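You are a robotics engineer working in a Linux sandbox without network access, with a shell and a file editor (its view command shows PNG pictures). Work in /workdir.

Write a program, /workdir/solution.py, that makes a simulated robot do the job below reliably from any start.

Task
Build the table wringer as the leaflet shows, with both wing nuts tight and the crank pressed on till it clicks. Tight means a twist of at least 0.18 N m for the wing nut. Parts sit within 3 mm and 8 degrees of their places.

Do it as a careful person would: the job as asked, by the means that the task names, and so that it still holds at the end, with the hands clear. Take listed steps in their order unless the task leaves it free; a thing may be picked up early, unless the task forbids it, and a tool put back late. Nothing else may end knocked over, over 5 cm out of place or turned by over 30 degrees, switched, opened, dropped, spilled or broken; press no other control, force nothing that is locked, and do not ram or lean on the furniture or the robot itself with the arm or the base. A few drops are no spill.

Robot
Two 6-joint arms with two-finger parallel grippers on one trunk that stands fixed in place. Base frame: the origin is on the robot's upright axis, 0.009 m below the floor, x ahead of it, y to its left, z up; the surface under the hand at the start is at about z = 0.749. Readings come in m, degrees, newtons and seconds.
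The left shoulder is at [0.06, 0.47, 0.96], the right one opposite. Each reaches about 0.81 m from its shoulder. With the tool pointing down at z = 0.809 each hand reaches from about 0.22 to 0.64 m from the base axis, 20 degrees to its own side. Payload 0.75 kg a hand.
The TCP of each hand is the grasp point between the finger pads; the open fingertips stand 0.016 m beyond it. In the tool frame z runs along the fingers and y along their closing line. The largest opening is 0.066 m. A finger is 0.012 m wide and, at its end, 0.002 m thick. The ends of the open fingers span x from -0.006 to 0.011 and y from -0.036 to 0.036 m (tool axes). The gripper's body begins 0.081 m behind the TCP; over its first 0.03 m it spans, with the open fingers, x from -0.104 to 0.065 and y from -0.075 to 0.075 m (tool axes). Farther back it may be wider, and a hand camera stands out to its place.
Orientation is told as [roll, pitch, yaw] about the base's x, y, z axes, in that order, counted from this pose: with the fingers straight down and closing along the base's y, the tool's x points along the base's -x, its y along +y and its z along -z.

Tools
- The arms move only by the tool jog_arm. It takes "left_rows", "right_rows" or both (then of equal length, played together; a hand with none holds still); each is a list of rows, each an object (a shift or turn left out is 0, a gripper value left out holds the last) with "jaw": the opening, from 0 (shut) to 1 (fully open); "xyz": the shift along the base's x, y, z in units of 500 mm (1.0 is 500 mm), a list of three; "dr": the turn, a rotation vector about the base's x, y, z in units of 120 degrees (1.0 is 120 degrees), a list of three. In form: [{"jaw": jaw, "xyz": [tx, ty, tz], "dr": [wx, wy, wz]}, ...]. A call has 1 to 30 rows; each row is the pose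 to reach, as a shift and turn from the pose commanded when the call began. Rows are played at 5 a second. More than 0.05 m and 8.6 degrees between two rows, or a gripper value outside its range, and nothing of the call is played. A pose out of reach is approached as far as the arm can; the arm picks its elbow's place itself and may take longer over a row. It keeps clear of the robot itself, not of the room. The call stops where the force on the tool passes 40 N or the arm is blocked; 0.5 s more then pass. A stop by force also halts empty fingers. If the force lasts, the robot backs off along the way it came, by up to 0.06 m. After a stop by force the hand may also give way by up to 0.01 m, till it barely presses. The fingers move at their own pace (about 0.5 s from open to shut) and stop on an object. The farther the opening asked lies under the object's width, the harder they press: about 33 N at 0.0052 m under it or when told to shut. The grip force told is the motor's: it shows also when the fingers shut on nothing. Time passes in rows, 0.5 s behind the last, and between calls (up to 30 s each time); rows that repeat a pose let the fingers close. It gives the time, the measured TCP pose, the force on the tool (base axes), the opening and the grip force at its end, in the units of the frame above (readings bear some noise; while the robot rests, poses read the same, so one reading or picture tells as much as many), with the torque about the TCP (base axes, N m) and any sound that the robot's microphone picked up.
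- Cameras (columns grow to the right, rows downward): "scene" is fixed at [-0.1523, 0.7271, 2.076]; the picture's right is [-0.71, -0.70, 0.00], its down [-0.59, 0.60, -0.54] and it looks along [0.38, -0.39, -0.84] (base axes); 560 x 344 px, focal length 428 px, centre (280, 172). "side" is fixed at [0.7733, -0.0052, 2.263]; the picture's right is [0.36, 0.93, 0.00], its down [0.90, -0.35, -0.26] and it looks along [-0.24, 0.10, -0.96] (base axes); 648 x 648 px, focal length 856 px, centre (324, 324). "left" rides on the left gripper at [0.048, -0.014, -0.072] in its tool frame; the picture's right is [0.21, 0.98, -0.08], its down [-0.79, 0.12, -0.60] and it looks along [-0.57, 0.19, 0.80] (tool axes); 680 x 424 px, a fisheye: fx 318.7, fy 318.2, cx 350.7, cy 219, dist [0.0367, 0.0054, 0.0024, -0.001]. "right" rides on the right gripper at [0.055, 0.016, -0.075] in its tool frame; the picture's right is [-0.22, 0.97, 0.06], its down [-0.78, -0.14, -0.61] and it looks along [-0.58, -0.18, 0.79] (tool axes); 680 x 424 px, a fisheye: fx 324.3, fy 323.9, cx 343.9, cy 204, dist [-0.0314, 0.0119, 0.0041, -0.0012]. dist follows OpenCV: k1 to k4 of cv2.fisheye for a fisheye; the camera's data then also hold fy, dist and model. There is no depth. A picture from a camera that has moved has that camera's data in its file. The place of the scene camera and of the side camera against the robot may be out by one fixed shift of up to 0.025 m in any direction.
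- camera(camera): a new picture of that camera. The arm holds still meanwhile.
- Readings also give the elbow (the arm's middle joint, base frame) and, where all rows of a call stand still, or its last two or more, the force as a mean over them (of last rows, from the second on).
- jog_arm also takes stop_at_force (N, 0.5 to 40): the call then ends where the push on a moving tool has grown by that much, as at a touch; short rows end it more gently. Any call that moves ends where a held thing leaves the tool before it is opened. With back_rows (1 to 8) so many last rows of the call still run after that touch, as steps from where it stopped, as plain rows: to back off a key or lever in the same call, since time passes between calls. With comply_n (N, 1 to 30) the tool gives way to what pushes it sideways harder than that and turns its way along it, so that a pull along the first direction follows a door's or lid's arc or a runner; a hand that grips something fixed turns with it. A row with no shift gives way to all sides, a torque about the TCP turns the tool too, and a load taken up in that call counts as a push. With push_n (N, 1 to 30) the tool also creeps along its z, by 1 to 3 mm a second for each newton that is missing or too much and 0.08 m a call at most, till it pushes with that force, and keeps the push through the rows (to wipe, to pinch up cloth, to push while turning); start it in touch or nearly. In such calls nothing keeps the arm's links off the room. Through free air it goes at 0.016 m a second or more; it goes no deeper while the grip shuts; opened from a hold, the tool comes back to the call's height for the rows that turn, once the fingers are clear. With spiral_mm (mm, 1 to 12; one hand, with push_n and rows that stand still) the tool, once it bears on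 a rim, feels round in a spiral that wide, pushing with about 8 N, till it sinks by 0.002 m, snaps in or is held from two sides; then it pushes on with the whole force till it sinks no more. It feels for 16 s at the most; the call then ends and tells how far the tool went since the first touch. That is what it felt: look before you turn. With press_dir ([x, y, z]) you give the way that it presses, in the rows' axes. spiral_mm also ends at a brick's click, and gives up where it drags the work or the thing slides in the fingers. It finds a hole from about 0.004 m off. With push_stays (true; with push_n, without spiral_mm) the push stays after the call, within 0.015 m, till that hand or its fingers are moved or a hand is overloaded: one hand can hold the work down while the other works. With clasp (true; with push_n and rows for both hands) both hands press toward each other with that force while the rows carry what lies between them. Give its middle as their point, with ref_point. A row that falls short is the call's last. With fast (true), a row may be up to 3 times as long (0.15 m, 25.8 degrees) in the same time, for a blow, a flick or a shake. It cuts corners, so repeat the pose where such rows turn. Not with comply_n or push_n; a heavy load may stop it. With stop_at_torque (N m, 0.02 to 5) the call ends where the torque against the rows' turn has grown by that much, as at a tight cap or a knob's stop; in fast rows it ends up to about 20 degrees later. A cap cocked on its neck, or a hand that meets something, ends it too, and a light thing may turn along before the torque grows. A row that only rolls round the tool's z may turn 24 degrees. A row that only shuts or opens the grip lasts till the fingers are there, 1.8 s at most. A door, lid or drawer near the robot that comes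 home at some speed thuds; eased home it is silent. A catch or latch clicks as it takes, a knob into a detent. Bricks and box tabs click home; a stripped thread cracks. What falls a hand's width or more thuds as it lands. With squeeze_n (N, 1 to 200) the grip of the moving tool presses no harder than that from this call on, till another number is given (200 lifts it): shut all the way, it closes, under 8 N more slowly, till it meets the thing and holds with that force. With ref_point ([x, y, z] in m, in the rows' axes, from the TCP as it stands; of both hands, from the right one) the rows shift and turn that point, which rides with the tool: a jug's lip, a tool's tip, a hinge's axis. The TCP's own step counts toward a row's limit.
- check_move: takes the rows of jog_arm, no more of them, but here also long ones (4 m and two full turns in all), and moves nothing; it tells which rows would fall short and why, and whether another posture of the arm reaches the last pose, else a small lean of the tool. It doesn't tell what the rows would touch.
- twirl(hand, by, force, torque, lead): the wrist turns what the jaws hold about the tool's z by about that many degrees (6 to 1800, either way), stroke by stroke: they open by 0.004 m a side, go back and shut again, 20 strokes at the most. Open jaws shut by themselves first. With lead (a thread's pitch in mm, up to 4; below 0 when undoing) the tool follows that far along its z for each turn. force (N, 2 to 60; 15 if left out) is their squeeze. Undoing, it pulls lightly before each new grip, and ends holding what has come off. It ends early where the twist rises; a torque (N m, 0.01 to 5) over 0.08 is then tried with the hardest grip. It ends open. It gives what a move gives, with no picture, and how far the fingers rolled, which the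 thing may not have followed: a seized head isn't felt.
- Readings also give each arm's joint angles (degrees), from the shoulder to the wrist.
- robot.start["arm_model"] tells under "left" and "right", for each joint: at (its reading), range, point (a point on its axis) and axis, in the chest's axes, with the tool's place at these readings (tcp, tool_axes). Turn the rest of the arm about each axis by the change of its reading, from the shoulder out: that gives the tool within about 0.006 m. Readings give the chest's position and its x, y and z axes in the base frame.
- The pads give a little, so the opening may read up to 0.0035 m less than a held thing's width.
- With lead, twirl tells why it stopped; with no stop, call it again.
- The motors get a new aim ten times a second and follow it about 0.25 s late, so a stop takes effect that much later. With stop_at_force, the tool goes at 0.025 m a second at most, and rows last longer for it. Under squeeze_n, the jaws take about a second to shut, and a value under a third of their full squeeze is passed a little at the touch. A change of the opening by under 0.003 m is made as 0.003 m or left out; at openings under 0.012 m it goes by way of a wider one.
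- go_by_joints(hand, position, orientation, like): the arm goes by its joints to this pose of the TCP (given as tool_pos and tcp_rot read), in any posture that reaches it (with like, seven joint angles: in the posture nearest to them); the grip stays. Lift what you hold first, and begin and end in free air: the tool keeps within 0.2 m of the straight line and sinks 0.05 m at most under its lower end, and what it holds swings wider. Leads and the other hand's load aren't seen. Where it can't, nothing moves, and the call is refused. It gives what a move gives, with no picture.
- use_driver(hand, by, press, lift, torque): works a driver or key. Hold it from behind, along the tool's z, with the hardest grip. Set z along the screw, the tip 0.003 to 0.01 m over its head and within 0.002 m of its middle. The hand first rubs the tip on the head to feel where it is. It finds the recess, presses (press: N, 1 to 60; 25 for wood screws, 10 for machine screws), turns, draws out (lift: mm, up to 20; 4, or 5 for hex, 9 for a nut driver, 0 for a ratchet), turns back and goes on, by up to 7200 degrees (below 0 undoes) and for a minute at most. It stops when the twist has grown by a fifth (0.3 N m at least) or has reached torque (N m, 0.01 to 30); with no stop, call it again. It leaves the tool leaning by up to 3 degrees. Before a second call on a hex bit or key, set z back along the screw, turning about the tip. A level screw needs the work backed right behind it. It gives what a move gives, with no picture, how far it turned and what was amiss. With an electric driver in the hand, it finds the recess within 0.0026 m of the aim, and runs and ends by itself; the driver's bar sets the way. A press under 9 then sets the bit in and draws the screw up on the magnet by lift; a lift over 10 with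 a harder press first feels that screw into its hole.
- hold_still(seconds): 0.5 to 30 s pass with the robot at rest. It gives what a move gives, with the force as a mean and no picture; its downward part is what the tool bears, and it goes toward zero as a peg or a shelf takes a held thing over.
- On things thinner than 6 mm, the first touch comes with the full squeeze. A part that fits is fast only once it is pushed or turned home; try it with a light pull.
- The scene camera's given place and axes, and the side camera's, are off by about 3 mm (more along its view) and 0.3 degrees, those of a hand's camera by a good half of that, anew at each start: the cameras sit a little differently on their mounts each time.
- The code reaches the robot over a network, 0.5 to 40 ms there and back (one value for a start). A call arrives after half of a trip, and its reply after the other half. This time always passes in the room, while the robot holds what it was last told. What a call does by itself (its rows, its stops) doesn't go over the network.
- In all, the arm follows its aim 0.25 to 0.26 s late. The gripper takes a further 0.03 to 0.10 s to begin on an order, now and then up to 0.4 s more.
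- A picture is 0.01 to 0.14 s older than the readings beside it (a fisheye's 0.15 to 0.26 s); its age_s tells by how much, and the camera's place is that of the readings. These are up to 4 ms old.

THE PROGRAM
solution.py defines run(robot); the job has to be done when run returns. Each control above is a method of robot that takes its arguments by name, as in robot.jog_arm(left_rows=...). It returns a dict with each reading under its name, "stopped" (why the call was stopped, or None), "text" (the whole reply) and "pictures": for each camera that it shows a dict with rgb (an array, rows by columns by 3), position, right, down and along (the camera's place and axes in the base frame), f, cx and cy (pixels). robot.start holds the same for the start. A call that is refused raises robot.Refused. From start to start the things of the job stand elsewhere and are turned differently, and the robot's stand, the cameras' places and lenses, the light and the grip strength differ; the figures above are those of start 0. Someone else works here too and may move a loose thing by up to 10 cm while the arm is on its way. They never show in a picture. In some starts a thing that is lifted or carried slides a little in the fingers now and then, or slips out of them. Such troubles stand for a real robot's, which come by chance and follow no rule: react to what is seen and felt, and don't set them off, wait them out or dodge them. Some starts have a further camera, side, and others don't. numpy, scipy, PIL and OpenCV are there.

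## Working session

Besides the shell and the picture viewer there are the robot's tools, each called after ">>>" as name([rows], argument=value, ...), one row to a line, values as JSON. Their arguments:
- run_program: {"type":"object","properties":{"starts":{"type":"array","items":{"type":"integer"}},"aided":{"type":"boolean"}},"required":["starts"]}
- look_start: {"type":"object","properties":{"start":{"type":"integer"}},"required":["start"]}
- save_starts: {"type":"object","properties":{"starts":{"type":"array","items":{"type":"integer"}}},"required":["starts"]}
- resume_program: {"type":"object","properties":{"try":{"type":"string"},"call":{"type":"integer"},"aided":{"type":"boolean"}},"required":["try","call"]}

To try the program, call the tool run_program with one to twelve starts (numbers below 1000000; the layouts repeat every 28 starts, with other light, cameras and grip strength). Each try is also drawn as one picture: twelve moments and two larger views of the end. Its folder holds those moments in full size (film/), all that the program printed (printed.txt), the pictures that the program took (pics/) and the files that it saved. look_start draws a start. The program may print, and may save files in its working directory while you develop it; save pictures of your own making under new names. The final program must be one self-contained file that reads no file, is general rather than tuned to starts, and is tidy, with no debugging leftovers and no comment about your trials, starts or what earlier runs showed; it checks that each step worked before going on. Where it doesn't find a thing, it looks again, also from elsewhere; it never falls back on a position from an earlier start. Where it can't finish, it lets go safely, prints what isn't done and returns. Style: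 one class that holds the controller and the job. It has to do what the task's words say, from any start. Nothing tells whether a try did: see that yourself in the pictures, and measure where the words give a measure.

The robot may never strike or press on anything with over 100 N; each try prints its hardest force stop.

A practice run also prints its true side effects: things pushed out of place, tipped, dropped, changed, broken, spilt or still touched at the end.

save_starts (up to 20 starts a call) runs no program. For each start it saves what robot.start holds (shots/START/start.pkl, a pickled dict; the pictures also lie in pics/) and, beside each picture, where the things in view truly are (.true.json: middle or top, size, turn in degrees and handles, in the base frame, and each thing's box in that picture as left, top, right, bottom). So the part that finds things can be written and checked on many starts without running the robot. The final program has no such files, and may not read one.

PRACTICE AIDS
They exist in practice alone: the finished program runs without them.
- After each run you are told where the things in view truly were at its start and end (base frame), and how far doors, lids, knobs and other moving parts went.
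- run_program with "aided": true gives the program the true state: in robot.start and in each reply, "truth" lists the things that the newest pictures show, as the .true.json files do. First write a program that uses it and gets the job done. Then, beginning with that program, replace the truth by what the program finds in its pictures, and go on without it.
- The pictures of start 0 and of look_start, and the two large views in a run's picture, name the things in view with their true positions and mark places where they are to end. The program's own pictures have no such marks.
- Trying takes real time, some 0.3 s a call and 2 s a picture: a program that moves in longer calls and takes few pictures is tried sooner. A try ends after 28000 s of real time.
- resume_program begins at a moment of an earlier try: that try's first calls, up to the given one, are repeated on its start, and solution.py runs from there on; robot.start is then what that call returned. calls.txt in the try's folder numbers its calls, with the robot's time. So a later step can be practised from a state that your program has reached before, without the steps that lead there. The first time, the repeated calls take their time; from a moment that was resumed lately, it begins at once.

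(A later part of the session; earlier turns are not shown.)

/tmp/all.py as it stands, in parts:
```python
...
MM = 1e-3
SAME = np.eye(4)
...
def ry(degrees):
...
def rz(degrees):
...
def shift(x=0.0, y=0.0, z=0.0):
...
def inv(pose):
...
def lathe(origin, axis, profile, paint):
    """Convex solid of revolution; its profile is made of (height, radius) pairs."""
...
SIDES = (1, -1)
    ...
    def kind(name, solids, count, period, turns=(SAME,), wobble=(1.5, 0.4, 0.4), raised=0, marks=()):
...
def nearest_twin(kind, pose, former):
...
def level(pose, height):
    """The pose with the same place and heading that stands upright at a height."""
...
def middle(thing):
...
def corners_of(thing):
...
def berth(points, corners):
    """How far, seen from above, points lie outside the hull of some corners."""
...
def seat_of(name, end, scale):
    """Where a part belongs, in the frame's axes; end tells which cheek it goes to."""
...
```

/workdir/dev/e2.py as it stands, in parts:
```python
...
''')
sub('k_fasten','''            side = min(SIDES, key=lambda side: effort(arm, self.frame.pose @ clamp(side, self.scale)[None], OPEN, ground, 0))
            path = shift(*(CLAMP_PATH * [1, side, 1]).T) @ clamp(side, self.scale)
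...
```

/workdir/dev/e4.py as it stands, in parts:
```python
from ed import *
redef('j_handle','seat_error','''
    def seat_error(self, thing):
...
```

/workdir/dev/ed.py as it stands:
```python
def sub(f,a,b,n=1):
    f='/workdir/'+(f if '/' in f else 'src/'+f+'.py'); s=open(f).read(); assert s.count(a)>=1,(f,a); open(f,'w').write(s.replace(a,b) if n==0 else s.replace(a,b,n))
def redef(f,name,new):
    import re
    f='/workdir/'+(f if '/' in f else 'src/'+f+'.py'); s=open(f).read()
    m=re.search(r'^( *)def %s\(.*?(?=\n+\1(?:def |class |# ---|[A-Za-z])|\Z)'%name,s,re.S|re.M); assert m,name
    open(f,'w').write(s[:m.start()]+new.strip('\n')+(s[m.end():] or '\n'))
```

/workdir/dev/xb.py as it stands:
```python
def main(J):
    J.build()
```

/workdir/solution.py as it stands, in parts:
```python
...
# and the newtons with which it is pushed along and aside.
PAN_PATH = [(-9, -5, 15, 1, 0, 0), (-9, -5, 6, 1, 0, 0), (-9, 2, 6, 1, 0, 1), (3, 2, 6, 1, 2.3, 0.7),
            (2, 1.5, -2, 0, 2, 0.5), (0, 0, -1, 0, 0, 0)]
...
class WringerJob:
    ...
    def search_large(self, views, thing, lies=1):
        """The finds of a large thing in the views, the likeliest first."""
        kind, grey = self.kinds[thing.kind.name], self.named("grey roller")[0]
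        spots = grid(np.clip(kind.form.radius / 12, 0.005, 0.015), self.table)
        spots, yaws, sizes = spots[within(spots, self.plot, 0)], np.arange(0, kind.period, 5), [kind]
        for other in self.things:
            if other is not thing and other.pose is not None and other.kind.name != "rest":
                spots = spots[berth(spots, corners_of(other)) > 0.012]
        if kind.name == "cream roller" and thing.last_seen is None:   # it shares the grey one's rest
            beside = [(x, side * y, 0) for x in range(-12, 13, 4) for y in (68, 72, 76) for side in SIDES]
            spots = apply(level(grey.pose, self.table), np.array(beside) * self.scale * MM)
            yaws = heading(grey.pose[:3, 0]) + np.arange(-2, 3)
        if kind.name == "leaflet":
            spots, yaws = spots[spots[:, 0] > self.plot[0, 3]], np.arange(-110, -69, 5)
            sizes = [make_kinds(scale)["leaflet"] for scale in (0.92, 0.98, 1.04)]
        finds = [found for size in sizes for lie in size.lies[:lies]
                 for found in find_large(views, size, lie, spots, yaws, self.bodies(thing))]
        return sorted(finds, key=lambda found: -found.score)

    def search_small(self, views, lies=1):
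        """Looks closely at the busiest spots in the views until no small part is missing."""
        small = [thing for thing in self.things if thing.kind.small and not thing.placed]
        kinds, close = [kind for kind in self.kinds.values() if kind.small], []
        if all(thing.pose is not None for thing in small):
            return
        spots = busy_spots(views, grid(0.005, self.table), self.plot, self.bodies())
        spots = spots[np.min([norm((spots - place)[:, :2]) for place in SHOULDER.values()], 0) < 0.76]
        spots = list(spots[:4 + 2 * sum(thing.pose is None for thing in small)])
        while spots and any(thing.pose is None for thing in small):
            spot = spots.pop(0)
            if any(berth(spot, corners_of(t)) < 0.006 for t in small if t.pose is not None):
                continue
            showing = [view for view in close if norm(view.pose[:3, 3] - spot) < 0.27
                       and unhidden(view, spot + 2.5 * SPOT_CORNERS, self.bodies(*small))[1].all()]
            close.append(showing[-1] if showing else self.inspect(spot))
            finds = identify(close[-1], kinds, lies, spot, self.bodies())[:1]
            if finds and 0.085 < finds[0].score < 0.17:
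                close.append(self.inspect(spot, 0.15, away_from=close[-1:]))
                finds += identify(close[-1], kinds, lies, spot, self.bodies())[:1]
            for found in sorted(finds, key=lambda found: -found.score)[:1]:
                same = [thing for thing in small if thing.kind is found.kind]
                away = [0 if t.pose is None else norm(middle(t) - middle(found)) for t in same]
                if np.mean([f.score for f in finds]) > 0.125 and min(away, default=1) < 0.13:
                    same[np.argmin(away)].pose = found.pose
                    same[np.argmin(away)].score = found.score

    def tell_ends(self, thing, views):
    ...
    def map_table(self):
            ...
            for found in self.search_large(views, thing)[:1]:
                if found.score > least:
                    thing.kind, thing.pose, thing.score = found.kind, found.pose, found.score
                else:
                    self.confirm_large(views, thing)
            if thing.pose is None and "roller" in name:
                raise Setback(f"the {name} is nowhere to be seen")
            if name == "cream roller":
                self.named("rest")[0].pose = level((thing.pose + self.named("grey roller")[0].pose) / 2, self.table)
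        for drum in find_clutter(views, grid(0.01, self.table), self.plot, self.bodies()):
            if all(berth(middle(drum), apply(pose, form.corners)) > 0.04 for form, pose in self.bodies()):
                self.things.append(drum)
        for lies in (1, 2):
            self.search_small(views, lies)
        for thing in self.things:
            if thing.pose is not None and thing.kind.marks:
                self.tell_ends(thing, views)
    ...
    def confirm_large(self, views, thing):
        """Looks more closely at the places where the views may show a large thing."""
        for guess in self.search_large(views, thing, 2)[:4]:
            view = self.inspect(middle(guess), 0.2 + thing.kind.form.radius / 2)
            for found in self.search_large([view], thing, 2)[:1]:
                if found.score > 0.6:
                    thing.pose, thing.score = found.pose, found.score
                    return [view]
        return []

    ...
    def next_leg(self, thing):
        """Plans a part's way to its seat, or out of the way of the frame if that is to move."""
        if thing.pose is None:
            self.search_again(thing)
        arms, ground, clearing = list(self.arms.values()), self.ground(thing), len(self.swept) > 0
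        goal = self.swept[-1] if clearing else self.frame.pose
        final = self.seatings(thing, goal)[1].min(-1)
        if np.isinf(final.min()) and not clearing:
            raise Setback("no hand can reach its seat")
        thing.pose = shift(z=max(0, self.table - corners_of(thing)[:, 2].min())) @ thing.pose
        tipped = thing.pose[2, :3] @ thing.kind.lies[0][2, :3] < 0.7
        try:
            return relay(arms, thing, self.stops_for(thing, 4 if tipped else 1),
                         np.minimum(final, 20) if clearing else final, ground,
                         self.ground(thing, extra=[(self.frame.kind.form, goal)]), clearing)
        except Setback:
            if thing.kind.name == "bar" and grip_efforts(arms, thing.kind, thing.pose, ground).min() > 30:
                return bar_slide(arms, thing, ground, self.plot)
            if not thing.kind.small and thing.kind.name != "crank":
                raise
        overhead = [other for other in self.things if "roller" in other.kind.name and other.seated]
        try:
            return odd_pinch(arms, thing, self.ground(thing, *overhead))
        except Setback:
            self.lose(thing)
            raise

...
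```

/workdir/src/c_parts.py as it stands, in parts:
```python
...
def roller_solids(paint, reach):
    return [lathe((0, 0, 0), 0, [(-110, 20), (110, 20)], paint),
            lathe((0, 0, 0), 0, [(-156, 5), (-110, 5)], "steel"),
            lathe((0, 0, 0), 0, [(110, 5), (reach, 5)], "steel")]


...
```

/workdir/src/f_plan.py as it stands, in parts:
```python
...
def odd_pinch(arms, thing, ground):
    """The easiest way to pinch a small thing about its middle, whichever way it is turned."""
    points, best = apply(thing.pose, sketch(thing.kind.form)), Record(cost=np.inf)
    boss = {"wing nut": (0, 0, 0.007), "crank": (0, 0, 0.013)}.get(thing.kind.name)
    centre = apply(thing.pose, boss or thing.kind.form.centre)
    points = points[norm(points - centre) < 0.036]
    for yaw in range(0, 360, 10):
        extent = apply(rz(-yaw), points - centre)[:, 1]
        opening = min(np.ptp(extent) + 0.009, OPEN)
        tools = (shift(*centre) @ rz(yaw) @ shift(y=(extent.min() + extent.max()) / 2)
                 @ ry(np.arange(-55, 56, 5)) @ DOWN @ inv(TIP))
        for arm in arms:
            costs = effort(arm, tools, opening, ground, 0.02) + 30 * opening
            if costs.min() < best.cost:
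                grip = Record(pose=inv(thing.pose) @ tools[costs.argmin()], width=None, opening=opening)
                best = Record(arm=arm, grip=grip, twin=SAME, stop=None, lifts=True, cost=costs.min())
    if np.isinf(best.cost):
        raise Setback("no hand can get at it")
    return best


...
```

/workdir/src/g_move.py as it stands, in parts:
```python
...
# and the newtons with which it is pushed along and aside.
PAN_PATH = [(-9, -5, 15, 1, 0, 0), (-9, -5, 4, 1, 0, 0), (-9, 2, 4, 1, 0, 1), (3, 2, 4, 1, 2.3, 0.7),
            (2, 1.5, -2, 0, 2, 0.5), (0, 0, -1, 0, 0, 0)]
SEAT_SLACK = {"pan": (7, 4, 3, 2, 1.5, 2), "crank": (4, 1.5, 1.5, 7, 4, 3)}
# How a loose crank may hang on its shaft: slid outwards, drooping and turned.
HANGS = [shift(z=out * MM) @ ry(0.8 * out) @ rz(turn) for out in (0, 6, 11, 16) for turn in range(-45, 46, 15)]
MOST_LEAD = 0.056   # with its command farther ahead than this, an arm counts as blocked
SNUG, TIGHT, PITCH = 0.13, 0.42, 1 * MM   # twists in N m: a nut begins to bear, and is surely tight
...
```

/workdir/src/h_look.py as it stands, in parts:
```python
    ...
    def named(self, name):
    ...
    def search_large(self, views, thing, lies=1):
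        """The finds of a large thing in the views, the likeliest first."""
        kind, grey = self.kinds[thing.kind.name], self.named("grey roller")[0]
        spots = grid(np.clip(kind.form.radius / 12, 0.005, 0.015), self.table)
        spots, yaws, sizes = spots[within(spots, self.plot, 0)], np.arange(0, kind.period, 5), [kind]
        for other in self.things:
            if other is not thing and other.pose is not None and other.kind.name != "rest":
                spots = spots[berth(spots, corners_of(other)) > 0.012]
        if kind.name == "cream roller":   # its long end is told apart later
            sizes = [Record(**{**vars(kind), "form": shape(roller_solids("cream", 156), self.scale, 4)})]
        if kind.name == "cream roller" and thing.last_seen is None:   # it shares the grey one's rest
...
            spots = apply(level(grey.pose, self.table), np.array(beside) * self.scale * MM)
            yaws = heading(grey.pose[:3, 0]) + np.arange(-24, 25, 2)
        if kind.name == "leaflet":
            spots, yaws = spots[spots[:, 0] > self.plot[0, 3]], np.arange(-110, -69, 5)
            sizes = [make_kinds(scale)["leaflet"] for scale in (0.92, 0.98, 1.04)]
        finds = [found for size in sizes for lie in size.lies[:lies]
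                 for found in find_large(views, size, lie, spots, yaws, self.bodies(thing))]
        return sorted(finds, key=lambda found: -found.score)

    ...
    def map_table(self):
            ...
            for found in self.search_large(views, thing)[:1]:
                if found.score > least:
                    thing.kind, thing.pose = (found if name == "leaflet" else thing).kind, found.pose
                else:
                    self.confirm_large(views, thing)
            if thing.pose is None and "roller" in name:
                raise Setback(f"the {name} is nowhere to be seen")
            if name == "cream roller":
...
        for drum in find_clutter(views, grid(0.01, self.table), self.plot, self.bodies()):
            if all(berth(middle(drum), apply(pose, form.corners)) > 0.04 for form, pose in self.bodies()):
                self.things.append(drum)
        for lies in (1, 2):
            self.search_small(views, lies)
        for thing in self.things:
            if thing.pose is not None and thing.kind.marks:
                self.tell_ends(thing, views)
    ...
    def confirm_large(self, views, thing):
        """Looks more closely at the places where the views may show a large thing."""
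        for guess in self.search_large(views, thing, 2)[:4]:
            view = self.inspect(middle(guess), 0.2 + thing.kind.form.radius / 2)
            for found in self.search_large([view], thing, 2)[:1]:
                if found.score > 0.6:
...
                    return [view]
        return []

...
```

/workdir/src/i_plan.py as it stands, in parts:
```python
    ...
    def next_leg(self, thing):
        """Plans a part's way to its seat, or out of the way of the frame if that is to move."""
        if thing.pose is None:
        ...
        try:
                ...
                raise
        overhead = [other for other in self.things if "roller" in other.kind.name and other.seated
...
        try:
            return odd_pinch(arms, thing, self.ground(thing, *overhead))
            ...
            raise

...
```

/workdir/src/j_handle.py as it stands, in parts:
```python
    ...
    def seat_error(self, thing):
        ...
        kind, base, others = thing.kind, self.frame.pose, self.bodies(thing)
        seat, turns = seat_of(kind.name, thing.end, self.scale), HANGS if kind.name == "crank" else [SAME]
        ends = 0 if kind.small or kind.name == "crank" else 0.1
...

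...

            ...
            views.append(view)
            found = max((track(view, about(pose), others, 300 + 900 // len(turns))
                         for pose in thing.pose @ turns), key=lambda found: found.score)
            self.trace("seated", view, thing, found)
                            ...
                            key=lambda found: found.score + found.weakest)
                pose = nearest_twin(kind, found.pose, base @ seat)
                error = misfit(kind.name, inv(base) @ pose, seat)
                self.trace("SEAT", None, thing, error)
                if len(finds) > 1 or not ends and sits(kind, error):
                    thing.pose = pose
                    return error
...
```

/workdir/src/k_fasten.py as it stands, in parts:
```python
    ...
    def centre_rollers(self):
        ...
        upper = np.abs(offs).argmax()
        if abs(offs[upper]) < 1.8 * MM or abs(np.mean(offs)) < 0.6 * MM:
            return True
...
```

View /tmp/t.jpg

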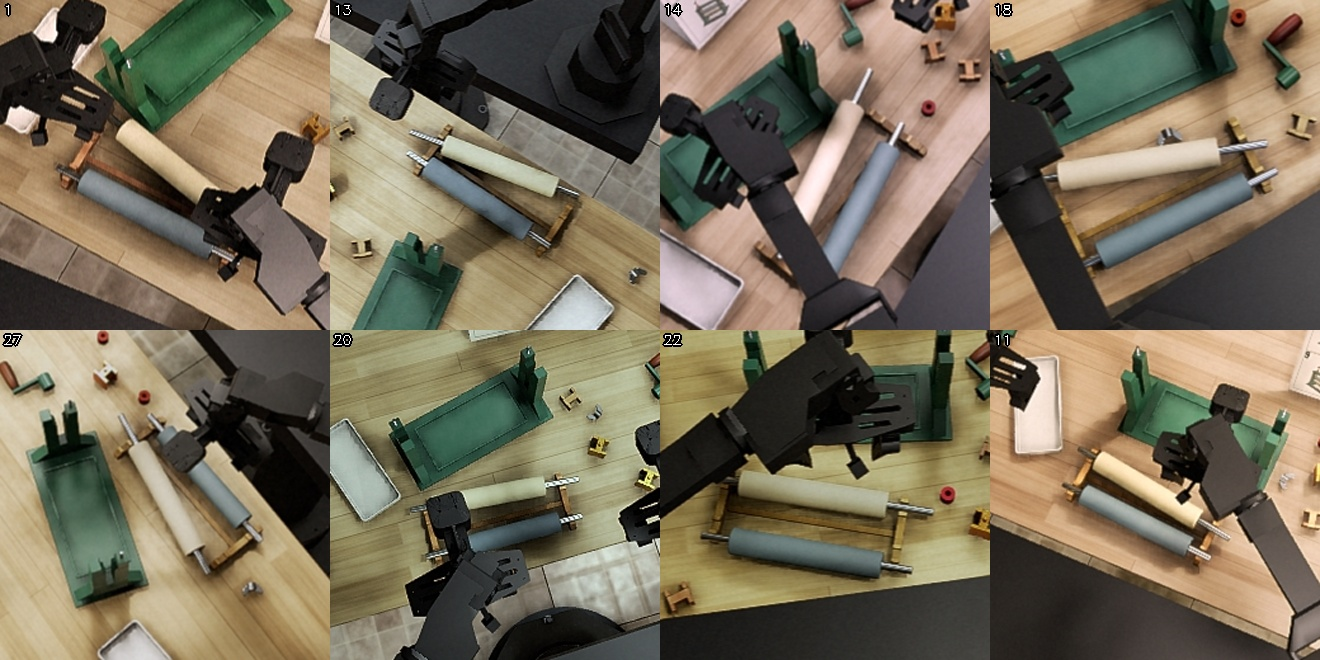

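```bash
cd /workdir/dev; python - <<'E'
from ed import *
sub('h_look','''            beside = [(0, side * y, 0) for y in range(60, 97, 4) for side in SIDES]''','''            beside = [(x, side * y, 0) for x in (-8, 0, 8) for y in range(56, 113, 4) for side in SIDES]''')
sub('h_look','''np.arange(-2, 3)''','''np.arange(-24, 25, 2)''')
sub('h_look','''                self.named("rest")[0].pose = level((thing.pose + self.named("grey roller")[0].pose) / 2, self.table)''',
'''                grey = level(self.named("grey roller")[0].pose, self.table)
                aside = np.copysign(36 * self.scale * MM, (inv(grey) @ thing.pose)[1, 3])
                self.named("rest")[0].pose = grey @ shift(y=aside)''')
sub('h_look','''                    same[np.argmin(away)].score = found.score
''','')
sub('h_look','''thing.pose, thing.score = found.pose, found.score''','''thing.pose = found.pose''')
sub('g_move','''(-9, -5, 6, 1, 0, 0), (-9, 2, 6, 1, 0, 1), (3, 2, 6, 1, 2.3, 0.7)''','''(-9, -5, 4, 1, 0, 0), (-9, 2, 4, 1, 0, 1), (3, 2, 4, 1, 2.3, 0.7)''')
sub('i_plan','''        overhead = [other for other in self.things if "roller" in other.kind.name and other.seated]
''','''        overhead = [other for other in self.things if "roller" in other.kind.name and other.seated
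                    and berth(middle(thing), corners_of(self.frame)) < 0]
''')
E
sed -i "s/    if not hasattr(J,'plot'): continue/    if not hasattr(J,'plot') or J.named('cream roller')[0].pose is None or d[:3] not in('055','056'): continue/" q6.py
(python q6.py 0 > o0.txt 2>&1 & python q6.py 1 > o1.txt 2>&1; wait); sort o0.txt o1.txt | sed 's/  */ /g; s/array//; s/np.float64//'; ls -d ../runs/*start{1,13,14,27,29,57,70,74,83}  2>/dev/null
```

```text
055_start10 old [ -0.98 -73.67 -3. ] new [(([ -0.4, -73.6, -2.4]), (1.13))] grey err 4.8
055_start12 old [ -0.92 -72.15 -0.21] new [(([ -0.8, -72.1, -0. ]), (1.06))] grey err 0.8
055_start15 old [ 1.02 -67.6 1.33] new [(([ 0.9, -67.9, 0.6]), (1.21))] grey err -2.0
055_start16 old [ -5.12 -78.82 -1.2 ] new [(([ -4.9, -78.9, -1.6]), (0.69))] grey err 1.9
055_start33 old [ -1.5 -67.25 2.41] new [(([ -1.7, -67.2, 2.4]), (1.17))] grey err 1.0
055_start37 old [ 0.24 -77.95 0.66] new [(([ 0.3, -77.9, 0.6]), (0.64))] grey err 2.8
055_start7 old [ 1.28 -68.17 0.91] new [(([ 1.6, -68.2, 1. ]), (1.1))] grey err 0.5
056_start12 old [ -0.73 -72.3 0.18] new [(([ -0.7, -72.3, 0.3]), (1.06))] grey err 0.9
056_start16 old [ -5.21 -78.58 -0.53] new [(([ -5.2, -78.6, -0.6]), (0.68))] grey err 3.0
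056_start18 old [-12.51 -93.54 0.47] new [(([ 10.4, -99. , -2.9]), (1.06))] grey err -1.9
056_start22 old [ 6.51 -89.89 -1.69] new [(([ 6.6, -89.9, -1.7]), (0.8))] grey err 0.9
056_start3 old [ 0.03 -68.04 -1.68] new [(([ 0.1, -68. , -1.5]), (1.32))] grey err 2.4
056_start5 old [ -1.6 -65.42 3.12] new [(([ -1.6, -65.4, 3.2]), (1.36))] grey err 0.3
056_start9 old [ -0.01 -78. -0.32] new [(([ -0. , -78. , -0.2]), (1.06))] grey err 3.4
../runs/002_start1
../runs/007_start13
../runs/009_start13
../runs/010_start57
../runs/010_start70
../runs/010_start74
../runs/010_start83
../runs/016_start29
../runs/018_start29
```

```bash
cd /workdir/dev; for r in 056_start18 056_start22 056_start9 060_start3; do echo == $r; awk '/checkpoint cran1|resumed/{f=1} f' ../runs/$r/out.txt | grep -E "SEAT (cream|grey)|seated (cream|grey)|prod [0-9]|snap" | sed 's/  */ /g; s/\. / /g; s/\[ /[/g; s/ tilt.*//' | cut -c1-100; done
```

```text
== 056_start18
1132 1785 prod 15.4 frame [1.3 1.3 4.7 1.1 -1.2 0 ] T eng 22.3 yz [-0 -29.2]
1146 1811 seated cream s40 w34 n41 [-1.3 -2.8 -0.6 -0.5 0.1 -0.1] 
1146 1811 SEAT cream [-4.1 -1 -0.4 0 -0.6 -0.2] [-3.5 -1.5 0.8]
1148 1814 seated cream s40 w41 n73 [-1.1 -3.7 -0.9 -0.1 0 -0.3] 
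1148 1814 SEAT cream [-3.3 0.1 -1.3 -0 0.2 0.2] [-3.5 -1.5 0.8]
1150 1817 seated grey s42 w36 n62 [0.5 -1.7 1 0.1 -0 0.3] 
1150 1817 SEAT grey [-5.3 0.9 0.9 -0 0.1 0.3] [-5.3 1.2 1 ]
1152 1820 seated grey s52 w43 n67 [-0.4 -3.1 2.3 0.4 -0.1 0.3] 
1152 1820 SEAT grey [-4.4 1 1.2 -0 0.8 0.7] [-5.3 1.2 1 ]
1174 1851 prod 3.9 frame [-0.9 -2 -0.8 0.4 0.6 -0.1] T eng 21.1 yz [-1.4 -30.2]
1177 1858 seated cream s39 w28 n93 [-0.2 1.6 -1 0.1 -0 -0.2] 
1177 1858 SEAT cream [-2.2 -0.5 -0.9 0 0.1 -0.2] [-0.5 -1 0.8]
1179 1861 seated cream s39 w43 n42 [-0.4 -0.8 -0.8 0.1 -0 -0.1] 
1179 1861 SEAT cream [0.5 -1.2 -0.2 -0 0.6 0.3] [-0.5 -1 0.8]
1181 1864 seated grey s41 w34 n63 [0.9 0.9 0.8 0.1 -0 0.4] 
1181 1864 SEAT grey [-1.7 0.9 0.7 -0 0.1 0.4] [-2.1 0.7 1 ]
1183 1868 seated grey s52 w44 n77 [0.1 -0.4 2.3 0.3 -0 0.3] 
1183 1868 SEAT grey [-1.2 1 1.1 -0 0.6 0.5] [-2.1 0.7 1 ]
1212 1906 prod 5.9 frame [1.2 2.2 1.4 0.2 -0.5 0.4] T eng 21.3 yz [-0 -29.2]
1226 1932 seated cream s41 w38 n42 [-0.5 -2.7 0.8 -0.2 0 -0.2] 
1226 1932 SEAT cream [-4.2 -0.1 0.8 0 -0.2 -0.2] [-4.6 -0.7 0.8]
1228 1934 seated cream s46 w48 n72 [-1.3 -3.3 -0.8 -0.3 0.1 -0.6] 
1228 1934 SEAT cream [-3.6 0.3 -0.8 0 -0.4 0.1] [-4.6 -0.7 0.8]
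1230 1937 seated grey s41 w38 n63 [0.5 -1.7 0.9 -0.1 0 0 ] 
1230 1937 SEAT grey [-5.4 1 0.8 0 -0.1 -0.1] [-5.3 1.2 1 ]
1232 1941 seated grey s56 w46 n91 [-0.5 -3.5 2.4 0.2 -0 0.3] 
1232 1941 SEAT grey [-4.6 1 1.2 -0 0.6 0.5] [-5.3 1.2 1 ]
1255 1973 prod 4.2 frame [-1 1.1 1.8 0.3 0.2 0 ] T eng 20.1 yz [-1.4 -31.2]
1258 1980 seated cream s38 w24 n93 [0.2 2.4 -0.2 -0.3 0 -0.4] 
1258 1980 SEAT cream [-3.3 -0.2 -0.3 0 -0.3 -0.4] [-1.5 -1.2 0.8]
1260 1982 seated cream s39 w42 n42 [-0.3 -0.2 -0.8 0 -0 -0.1] 
1260 1982 SEAT cream [-0.4 -0.9 0.3 -0 0.1 0.1] [-1.5 -1.2 0.8]
1262 1986 seated grey s41 w38 n64 [0.2 2 0.6 -0.3 0 0.1] 
1262 1986 SEAT grey [-3 -0.1 0.7 0 -0.3 0.1] [-2.1 0.7 1 ]
1264 1989 seated grey s55 w45 n73 [0.1 -0.4 2.4 0.3 -0 0.3] 
1264 1989 SEAT grey [-1 1.1 1 -0 1 0.8] [-2.1 0.7 1 ]
1294 2034 prod 7.1 frame [1.2 2.7 1.6 0.5 -0.4 -0.1] T eng 21.3 yz [-0 -29.2]
1303 2054 TEXT heard: snap
1308 2064 seated cream s39 w33 n41 [-1 -0.8 -0.9 -0.5 0.1 0 ] 
1308 2064 SEAT cream [-6.2 -1 -0.8 0 -0.6 -0.1] [-5.6 -0.8 0.8]
1310 2066 seated cream s44 w46 n74 [-0.5 -1.8 0.6 -0.1 0 0.1] 
1310 2066 SEAT cream [-5 -0.4 0.6 -0 0.4 0.3] [-5.6 -0.8 0.8]
1312 2069 seated grey s40 w37 n64 [0.4 -1.4 0.9 -0 0 0.3] 
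1312 2069 SEAT grey [-5.5 0.9 0.9 -0 0 0.2] [-5.3 1.2 1 ]
1314 2073 seated grey s54 w42 n81 [-0.7 -3.2 3.1 0 -0 0.2] 
1314 2073 SEAT grey [-5.1 0.9 1.3 -0 0.5 0.4] [-5.3 1.2 1 ]
1338 2106 prod 5.1 frame [-0.8 -0.4 1.3 -0.2 0 0.2] T eng 22.3 yz [-0.9 -28.2]
1341 2113 seated cream s38 w20 n92 [0.4 2.8 -0.4 -0.2 0 -0.2] 
1341 2113 SEAT cream [-3.9 -0 -0.3 0 -0.2 -0.2] [-2.5 -1.3 0.8]
1343 2116 seated cream s39 w37 n43 [-0.6 0.3 -1.8 0.2 -0 -0.5] 
1343 2116 SEAT cream [-1 -0.7 0.1 -0 0.2 0.3] [-2.5 -1.3 0.8]
1345 2119 seated grey s42 w34 n62 [0.7 0.3 1 0.1 -0 0.3] 
1345 2119 SEAT grey [-1.4 0.8 0.9 -0 0.1 0.2] [-1.2 0.8 1 ]
1347 2122 seated grey s55 w43 n72 [0 -0.9 2.4 0.2 -0 0.2] 
1347 2122 SEAT grey [-0.6 0.8 1.4 -0 0.6 0.5] [-1.2 0.8 1 ]
== 056_start22
 771 1201 prod 7.2 frame [-2.6 5.8 1.6 -0 -0.2 0.8] T eng 20.0 yz [-1 -27.3]
 785 1228 seated cream s33 w21 n106 [-0.4 -2.6 1.2 -0.5 0.1 -0.6] 
 785 1228 SEAT cream [-4 -0.6 1.9 0 -0.9 -1 ] [-4 1.5 1.7]
 787 1232 seated cream s32 w33 n82 [0.7 -3.6 0.9 0.5 -0.1 0.8] 
 787 1232 SEAT cream [-3.5 1.6 0.3 -0 0.6 0.6] [-4 1.5 1.7]
 789 1236 seated grey s49 w41 n113 [-0.9 -2.7 0.6 -0.2 0 -0.3] 
 789 1236 SEAT grey [-4.2 -0.4 0.6 0 -0.2 -0.3] [-2.9 -0.6 1.3]
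 791 1239 seated grey s45 w37 n95 [-1.2 -4.1 0.2 0.5 -0.1 0.6] 
 791 1239 SEAT grey [-4 -0.7 0.7 -0 0.1 0.2] [-2.9 -0.6 1.3]
 811 1267 prod 3.8 frame [-0.6 -1.3 -1.1 0.5 0.8 -0.2] T eng 18.6 yz [8 -27.3]
 814 1275 seated cream s26 w23 n100 [0.2 -1.2 0.8 0.4 -0.1 -0 ] 
 814 1275 SEAT cream [0.4 0.4 1 -0 0.2 0 ] [-0.9 1.1 1.7]
 816 1280 seated cream s26 w28 n61 [-0 -0.7 0.6 0.4 -0.1 -0.3] 
 816 1280 SEAT cream [0.3 0.1 1.3 0 0 -0.1] [-0.9 1.1 1.7]
 818 1283 seated grey s49 w24 n66 [-1 0.1 -0.1 -0.4 0.1 -0 ] 
 818 1283 SEAT grey [-0.7 -1.3 0.1 0 -0.4 0.1] [0.2 -1 1.3]
 820 1286 seated grey s48 w38 n106 [-0.5 -0.3 0.2 0.1 -0 0.4] 
 820 1286 SEAT grey [-0.2 -1 0.4 -0 0 0.1] [0.2 -1 1.3]
 839 1314 prod 1.3 frame [1 0.9 2.7 0.3 0.3 0.4] T eng 19.5 yz [7.8 -27.3]
 859 1350 seated cream s26 w15 n102 [-0.5 -3.4 -1.3 0.5 -0.1 -1.1] 
 859 1350 SEAT cream [-3.5 0 -1.3 0 0.5 -1.1] [-0.8 0.6 1.7]
 861 1354 seated cream s30 w23 n80 [-1 -6.9 -0.5 -0.3 0 -0.4] 
 861 1354 SEAT cream [-0.3 -0.2 0.1 0 -0.2 -0.4] [-0.8 0.6 1.7]
 863 1358 seated grey s51 w24 n108 [-1.8 -5.3 0.5 -0.3 0 -0.3] 
 863 1358 SEAT grey [-1.2 -1.1 0.6 0 -0.2 -0.1] [0.1 -1 1.3]
 865 1361 seated grey s42 w37 n98 [-2 -6.5 0.4 0.2 -0 0.2] 
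 865 1361 SEAT grey [-0.3 -1.2 0.6 -0 0.1 0.2] [0.1 -1 1.3]
 881 1385 prod 0.5 frame [-0.6 -0.1 -0.8 0.4 -0.1 0 ] T eng 19.9 yz [0.3 -26.3]
 890 1405 TEXT heard: snap
 895 1416 seated cream s26 w14 n96 [-0.4 -2.1 -1.2 0.6 -0.1 -0.9] 
 895 1416 SEAT cream [-4.8 -0.1 -1.3 0 0.6 -0.9] [-2.8 0.3 1.7]
 897 1419 seated cream s31 w33 n78 [-1 -5.5 -0.2 -0.2 0 -0.3] 
 897 1419 SEAT cream [-1.4 -0.4 0.3 0 0.1 -0.2] [-2.8 0.3 1.7]
 899 1423 seated grey s52 w30 n106 [-1.8 -4.3 0.6 -0.3 0 -0.2] 
 899 1423 SEAT grey [-2.4 -1.3 0.7 0 -0.2 -0.1] [-1.8 -1.3 1.3]
 901 1427 seated grey s41 w30 n99 [-2.7 -5.3 0.3 0.2 -0 -0.3] 
 901 1427 SEAT grey [-1.4 -1.7 0.9 0 -0.2 -0.1] [-1.8 -1.3 1.3]
== 056_start9
1090 1733 prod 8.3 frame [0.8 0.1 0.4 -0.2 -0.3 -1 ] T eng 21.5 yz [-2.1 -29 ]
1099 1753 TEXT heard: snap
1104 1762 seated cream s25 w22 n49 [-0.5 -0.1 -1.4 0.3 0.1 -0.3] 
1104 1762 SEAT cream [-6.9 -0.6 -1.5 0 0.3 -0.3] [-5.6 0.7 1 ]
1106 1764 seated cream s30 w31 n84 [0.4 -0.2 0.4 -0.1 -0 -0 ] 
1106 1764 SEAT cream [-6.8 0.7 0.7 0 0 -0 ] [-5.6 0.7 1 ]
1108 1767 seated grey s62 w35 n138 [-1.4 -1.4 1.3 -0.7 -0.1 -0.4] 
1108 1767 SEAT grey [-5.3 -1.9 1.8 0 -0.7 -0.4] [-4.3 -1.3 1.3]
1110 1769 seated grey s56 w56 n65 [-0.8 -1.8 0.6 0.7 0.1 0.7] 
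1110 1769 SEAT grey [-5.1 -1.8 1.5 0 -0.3 -0.1] [-4.3 -1.3 1.3]
1140 1809 prod 6.0 frame [-0.7 -1.2 0.1 -0.4 0.2 0.6] T eng 22.7 yz [-2.7 -28 ]
1143 1817 seated cream s28 w21 n101 [-0.1 -1.1 -0.2 0.8 0.1 -0.5] 
1143 1817 SEAT cream [0 -0.4 -0 0 0.8 -0.5] [-0.5 0.8 1 ]
1145 1819 seated cream s32 w34 n83 [1.6 -0.9 0.6 0.2 0 0.3] 
1145 1819 SEAT cream [-0.1 1.4 0.6 -0 0.3 0.4] [-0.5 0.8 1 ]
1147 1822 seated grey s57 w30 n63 [-1.1 -0.7 1.1 -0.8 -0.1 -0.6] 
1147 1822 SEAT grey [-0.8 -1.6 1.6 0 -0.9 -0.6] [-0.2 -1 1.3]
1149 1824 seated grey s55 w41 n140 [-1.4 -1.3 1 0.4 0.1 0.4] 
1149 1824 SEAT grey [-0.4 -2 1.7 -0 0.3 0.4] [-0.2 -1 1.3]
== 060_start3
 937 1516 prod 9.5 frame [1.7 -2.6 0.8 -0.9 -0.2 -0.5] T eng 21.5 yz [-2.2 -29.3]
 948 1538 TEXT heard: snap
 954 1549 seated cream s36 w32 n42 [1.5 -1.4 0.5 0.3 0.3 -0.4] 
 954 1549 SEAT cream [-7.3 -0.3 0.7 0 -0.7 -0.7] [-5.8 0.1 1.7]
 956 1552 seated cream s39 w34 n45 [-0.4 0.4 0.1 -0.1 -0.1 -0.2] 
 956 1552 SEAT cream [-7 0.4 -0 0 -0.9 -1 ] [-5.8 0.1 1.7]
 958 1557 seated grey s45 w42 n73 [0.8 0.5 -0.7 0.2 0.2 -0.3] 
 958 1557 SEAT grey [-5.3 -1.2 -0.6 0 -0.2 -0.2] [-4.2 -1.5 1.8]
 960 1560 seated grey s43 w36 n132 [-1.1 2.5 -1.3 -0.1 -0.1 -0 ] 
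 960 1560 SEAT grey [-5.5 -1.8 -0.2 0 -0.5 -0.4] [-4.2 -1.5 1.8]
 977 1585 prod 6.3 frame [0.8 -7.9 2.6 0 -0.4 1.5] T eng 22.2 yz [-1.5 -27.3]
 980 1592 seated cream s43 w19 n100 [-1.5 1.1 -1.4 -0.4 -0.4 -0.1] 
 980 1592 SEAT cream [0.6 0.2 -1.6 0 0.7 -0.1] [1.3 0.2 1.7]
 982 1596 seated cream s38 w43 n40 [-2.2 2.6 -0.2 0 0 -0.1] 
 982 1596 SEAT cream [2.5 0.9 -0.8 0 0.5 -0 ] [1.3 0.2 1.7]
 984 1600 seated grey s57 w31 n82 [-2.2 1.3 1.1 0.2 0.2 0.6] 
 984 1600 SEAT grey [1.2 0.9 1.3 0 -0.2 0.5] [3.5 -0.7 1.8]
 986 1604 seated grey s50 w42 n116 [-4.7 4.1 1.3 -0.1 -0.1 -0.3] 
 986 1604 SEAT grey [5 1.1 1.5 -0 0 0.1] [3.5 -0.7 1.8]
1000 1624 prod 3.9 frame [0.5 -2.8 1.9 -1.1 -0.4 -0.5] T eng 22.9 yz [-1.5 -27.3]
1003 1632 seated cream s35 w39 n30 [0.9 -1.3 0.7 0 0 -0.5] 
1005 1635 seated cream s46 w40 n67 [-0.8 -0.1 1.4 0.1 0.1 -0.1] 
1005 1635 SEAT cream [1.2 0.6 1.4 0 -0.3 -0.2] [0.6 0.9 1.7]
1007 1641 seated cream s52 w50 n50 [-1.1 -0.4 -1.8 0.4 0.3 -0.8] 
1007 1641 SEAT cream [-0.3 2.1 -0.2 0 -0.7 -0.7] [0.6 0.9 1.7]
1009 1643 seated grey s64 w37 n93 [1.1 -0.1 0.9 0.2 0.2 0.3] 
1009 1643 SEAT grey [-0.1 -0.8 0.9 0 -0.2 0.3] [2.1 -0.7 1.8]
1011 1646 seated grey s42 w35 n127 [-2 1.2 1.3 -0.3 -0.3 -0.4] 
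1011 1646 SEAT grey [3.2 -1 0.5 0 0.4 -0.5] [2.1 -0.7 1.8]
1022 1667 prod 1.6 frame [0.3 -0.6 1.7 -0.4 -0 0 ] T eng 22.9 yz [-1.5 -27.3]
1025 1675 seated cream s34 w38 n29 [0.3 -0.8 0.9 -0.1 -0.1 -0.3] 
1027 1678 seated cream s47 w45 n67 [-1.5 0.5 1.5 0.3 0.3 -0.2] 
1027 1678 SEAT cream [1.7 0.7 1.5 0 -0.5 -0.3] [0.6 0.9 1.7]
1029 1684 seated cream s56 w52 n50 [-0 -0 -0.1 0.1 0.1 -0.1] 
1029 1684 SEAT cream [1.8 0.9 1.3 0 -0.2 -0 ] [0.6 0.9 1.7]
1031 1686 seated grey s64 w36 n93 [0.7 0.4 0.9 0.2 0.2 0.3] 
1031 1686 SEAT grey [0 -0.8 0.8 0 -0.3 0.3] [2.1 -0.7 1.8]
1033 1689 seated grey s43 w34 n128 [-1.9 1.3 1.2 -0.5 -0.5 -0.9] 
1033 1689 SEAT grey [3.1 -1 0.5 0 0.5 -0.5] [2.1 -0.7 1.8]
1047 1714 prod 2.5 frame [0.5 -0.1 0.8 -0.1 0.1 0.1] T eng 23.0 yz [-0.8 -27.3]
1050 1722 seated cream s35 w38 n31 [0.8 -0.8 -0.1 0.1 0.1 0.1] 
1050 1722 SEAT cream [-0.7 0 -0 0 -0.2 -0 ] [-0.1 0.2 1.7]
1052 1725 seated cream s46 w44 n66 [-1 0.1 1.4 0.2 0.2 -0.1] 
1052 1725 SEAT cream [0.7 1.8 0.2 0 -0 0 ] [-0.1 0.2 1.7]
1054 1728 seated grey s39 w36 n57 [0.5 0.5 -1.5 -0 -0 0 ] 
1054 1728 SEAT grey [0.5 -0.8 -1.6 0 -0.1 0.1] [1.4 -1.4 1.8]
1056 1730 seated grey s42 w35 n85 [-1.6 2 -0.8 -0.1 -0.1 0.1] 
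1056 1730 SEAT grey [0.4 -0.7 -0.4 0 -0.3 -0.6] [1.4 -1.4 1.8]
```

```bash
cd /workdir/dev; python - <<'E'
from ed import *
sub('g_move','''# How a loose crank may hang on its shaft: slid outwards, drooping and turned.
HANGS = [shift(z=out * MM) @ ry(0.8 * out) @ rz(turn) for out in (0, 6, 11, 16) for turn in range(-45, 46, 15)]
''','''# How a part may miss its seat: the pan lies on the rim, the crank slides outwards, droops and turns.
MISSES = {"pan": [shift(x * MM, 0, z * MM) for x, z in ((0, 0), (0, 5), (-10, 5), (10, 5))],
          "crank": [shift(z=out * MM) @ ry(0.8 * out) @ rz(turn)
                    for out in (0, 6, 11, 16) for turn in range(-45, 46, 15)]}
''')
sub('j_handle','''seat, turns = seat_of(kind.name, thing.end, self.scale), HANGS if kind.name == "crank" else [SAME]''','''seat, misses = seat_of(kind.name, thing.end, self.scale), MISSES.get(kind.name, [SAME])''')
sub('j_handle','''300 + 900 // len(turns))
                         for pose in thing.pose @ turns)''','''300 + 900 // len(misses))
                         for pose in thing.pose @ misses)''')
sub('j_handle','''                pose = nearest_twin(kind, found.pose, base @ seat)
                error''','''                pose = nearest_twin(kind, found.pose, base @ seat)
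                if "roller" in kind.name:   # its two ends count alike
                    along = np.mean([(found.pose - pose)[:3, 3] @ base[:3, 0] for found in finds])
                    pose = shift(*along * base[:3, 0]) @ pose
                error''')
sub('c_parts','''[(-110, 20), (110, 20)], paint),
            lathe((0, 0, 0), 0, [(-156, 5), (-110, 5)], "steel"),
            lathe((0, 0, 0), 0, [(110, 5),''','''[(-109, 20), (109, 20)], paint),
            lathe((0, 0, 0), 0, [(-156, 5), (-109, 5)], "steel"),
            lathe((0, 0, 0), 0, [(109, 5),''')
sub('k_fasten','< 1.8 * MM or','< 1.4 * MM or')
sub('f_plan','''    for yaw in range(0, 360, 10):
        extent''','''    dice = np.random.default_rng(thing.failures)   # after a failure, it tries another way
    for yaw in range(0, 360, 10):
        extent''')
sub('f_plan','''ground, 0.02) + 30 * opening
''','''ground, 0.02) + 30 * opening
            costs += dice.uniform(0, min(thing.failures // 2, 3), len(tools))
''')
E
./mk dev/harness.py dev/xb.py
```

```text
(no output)
```

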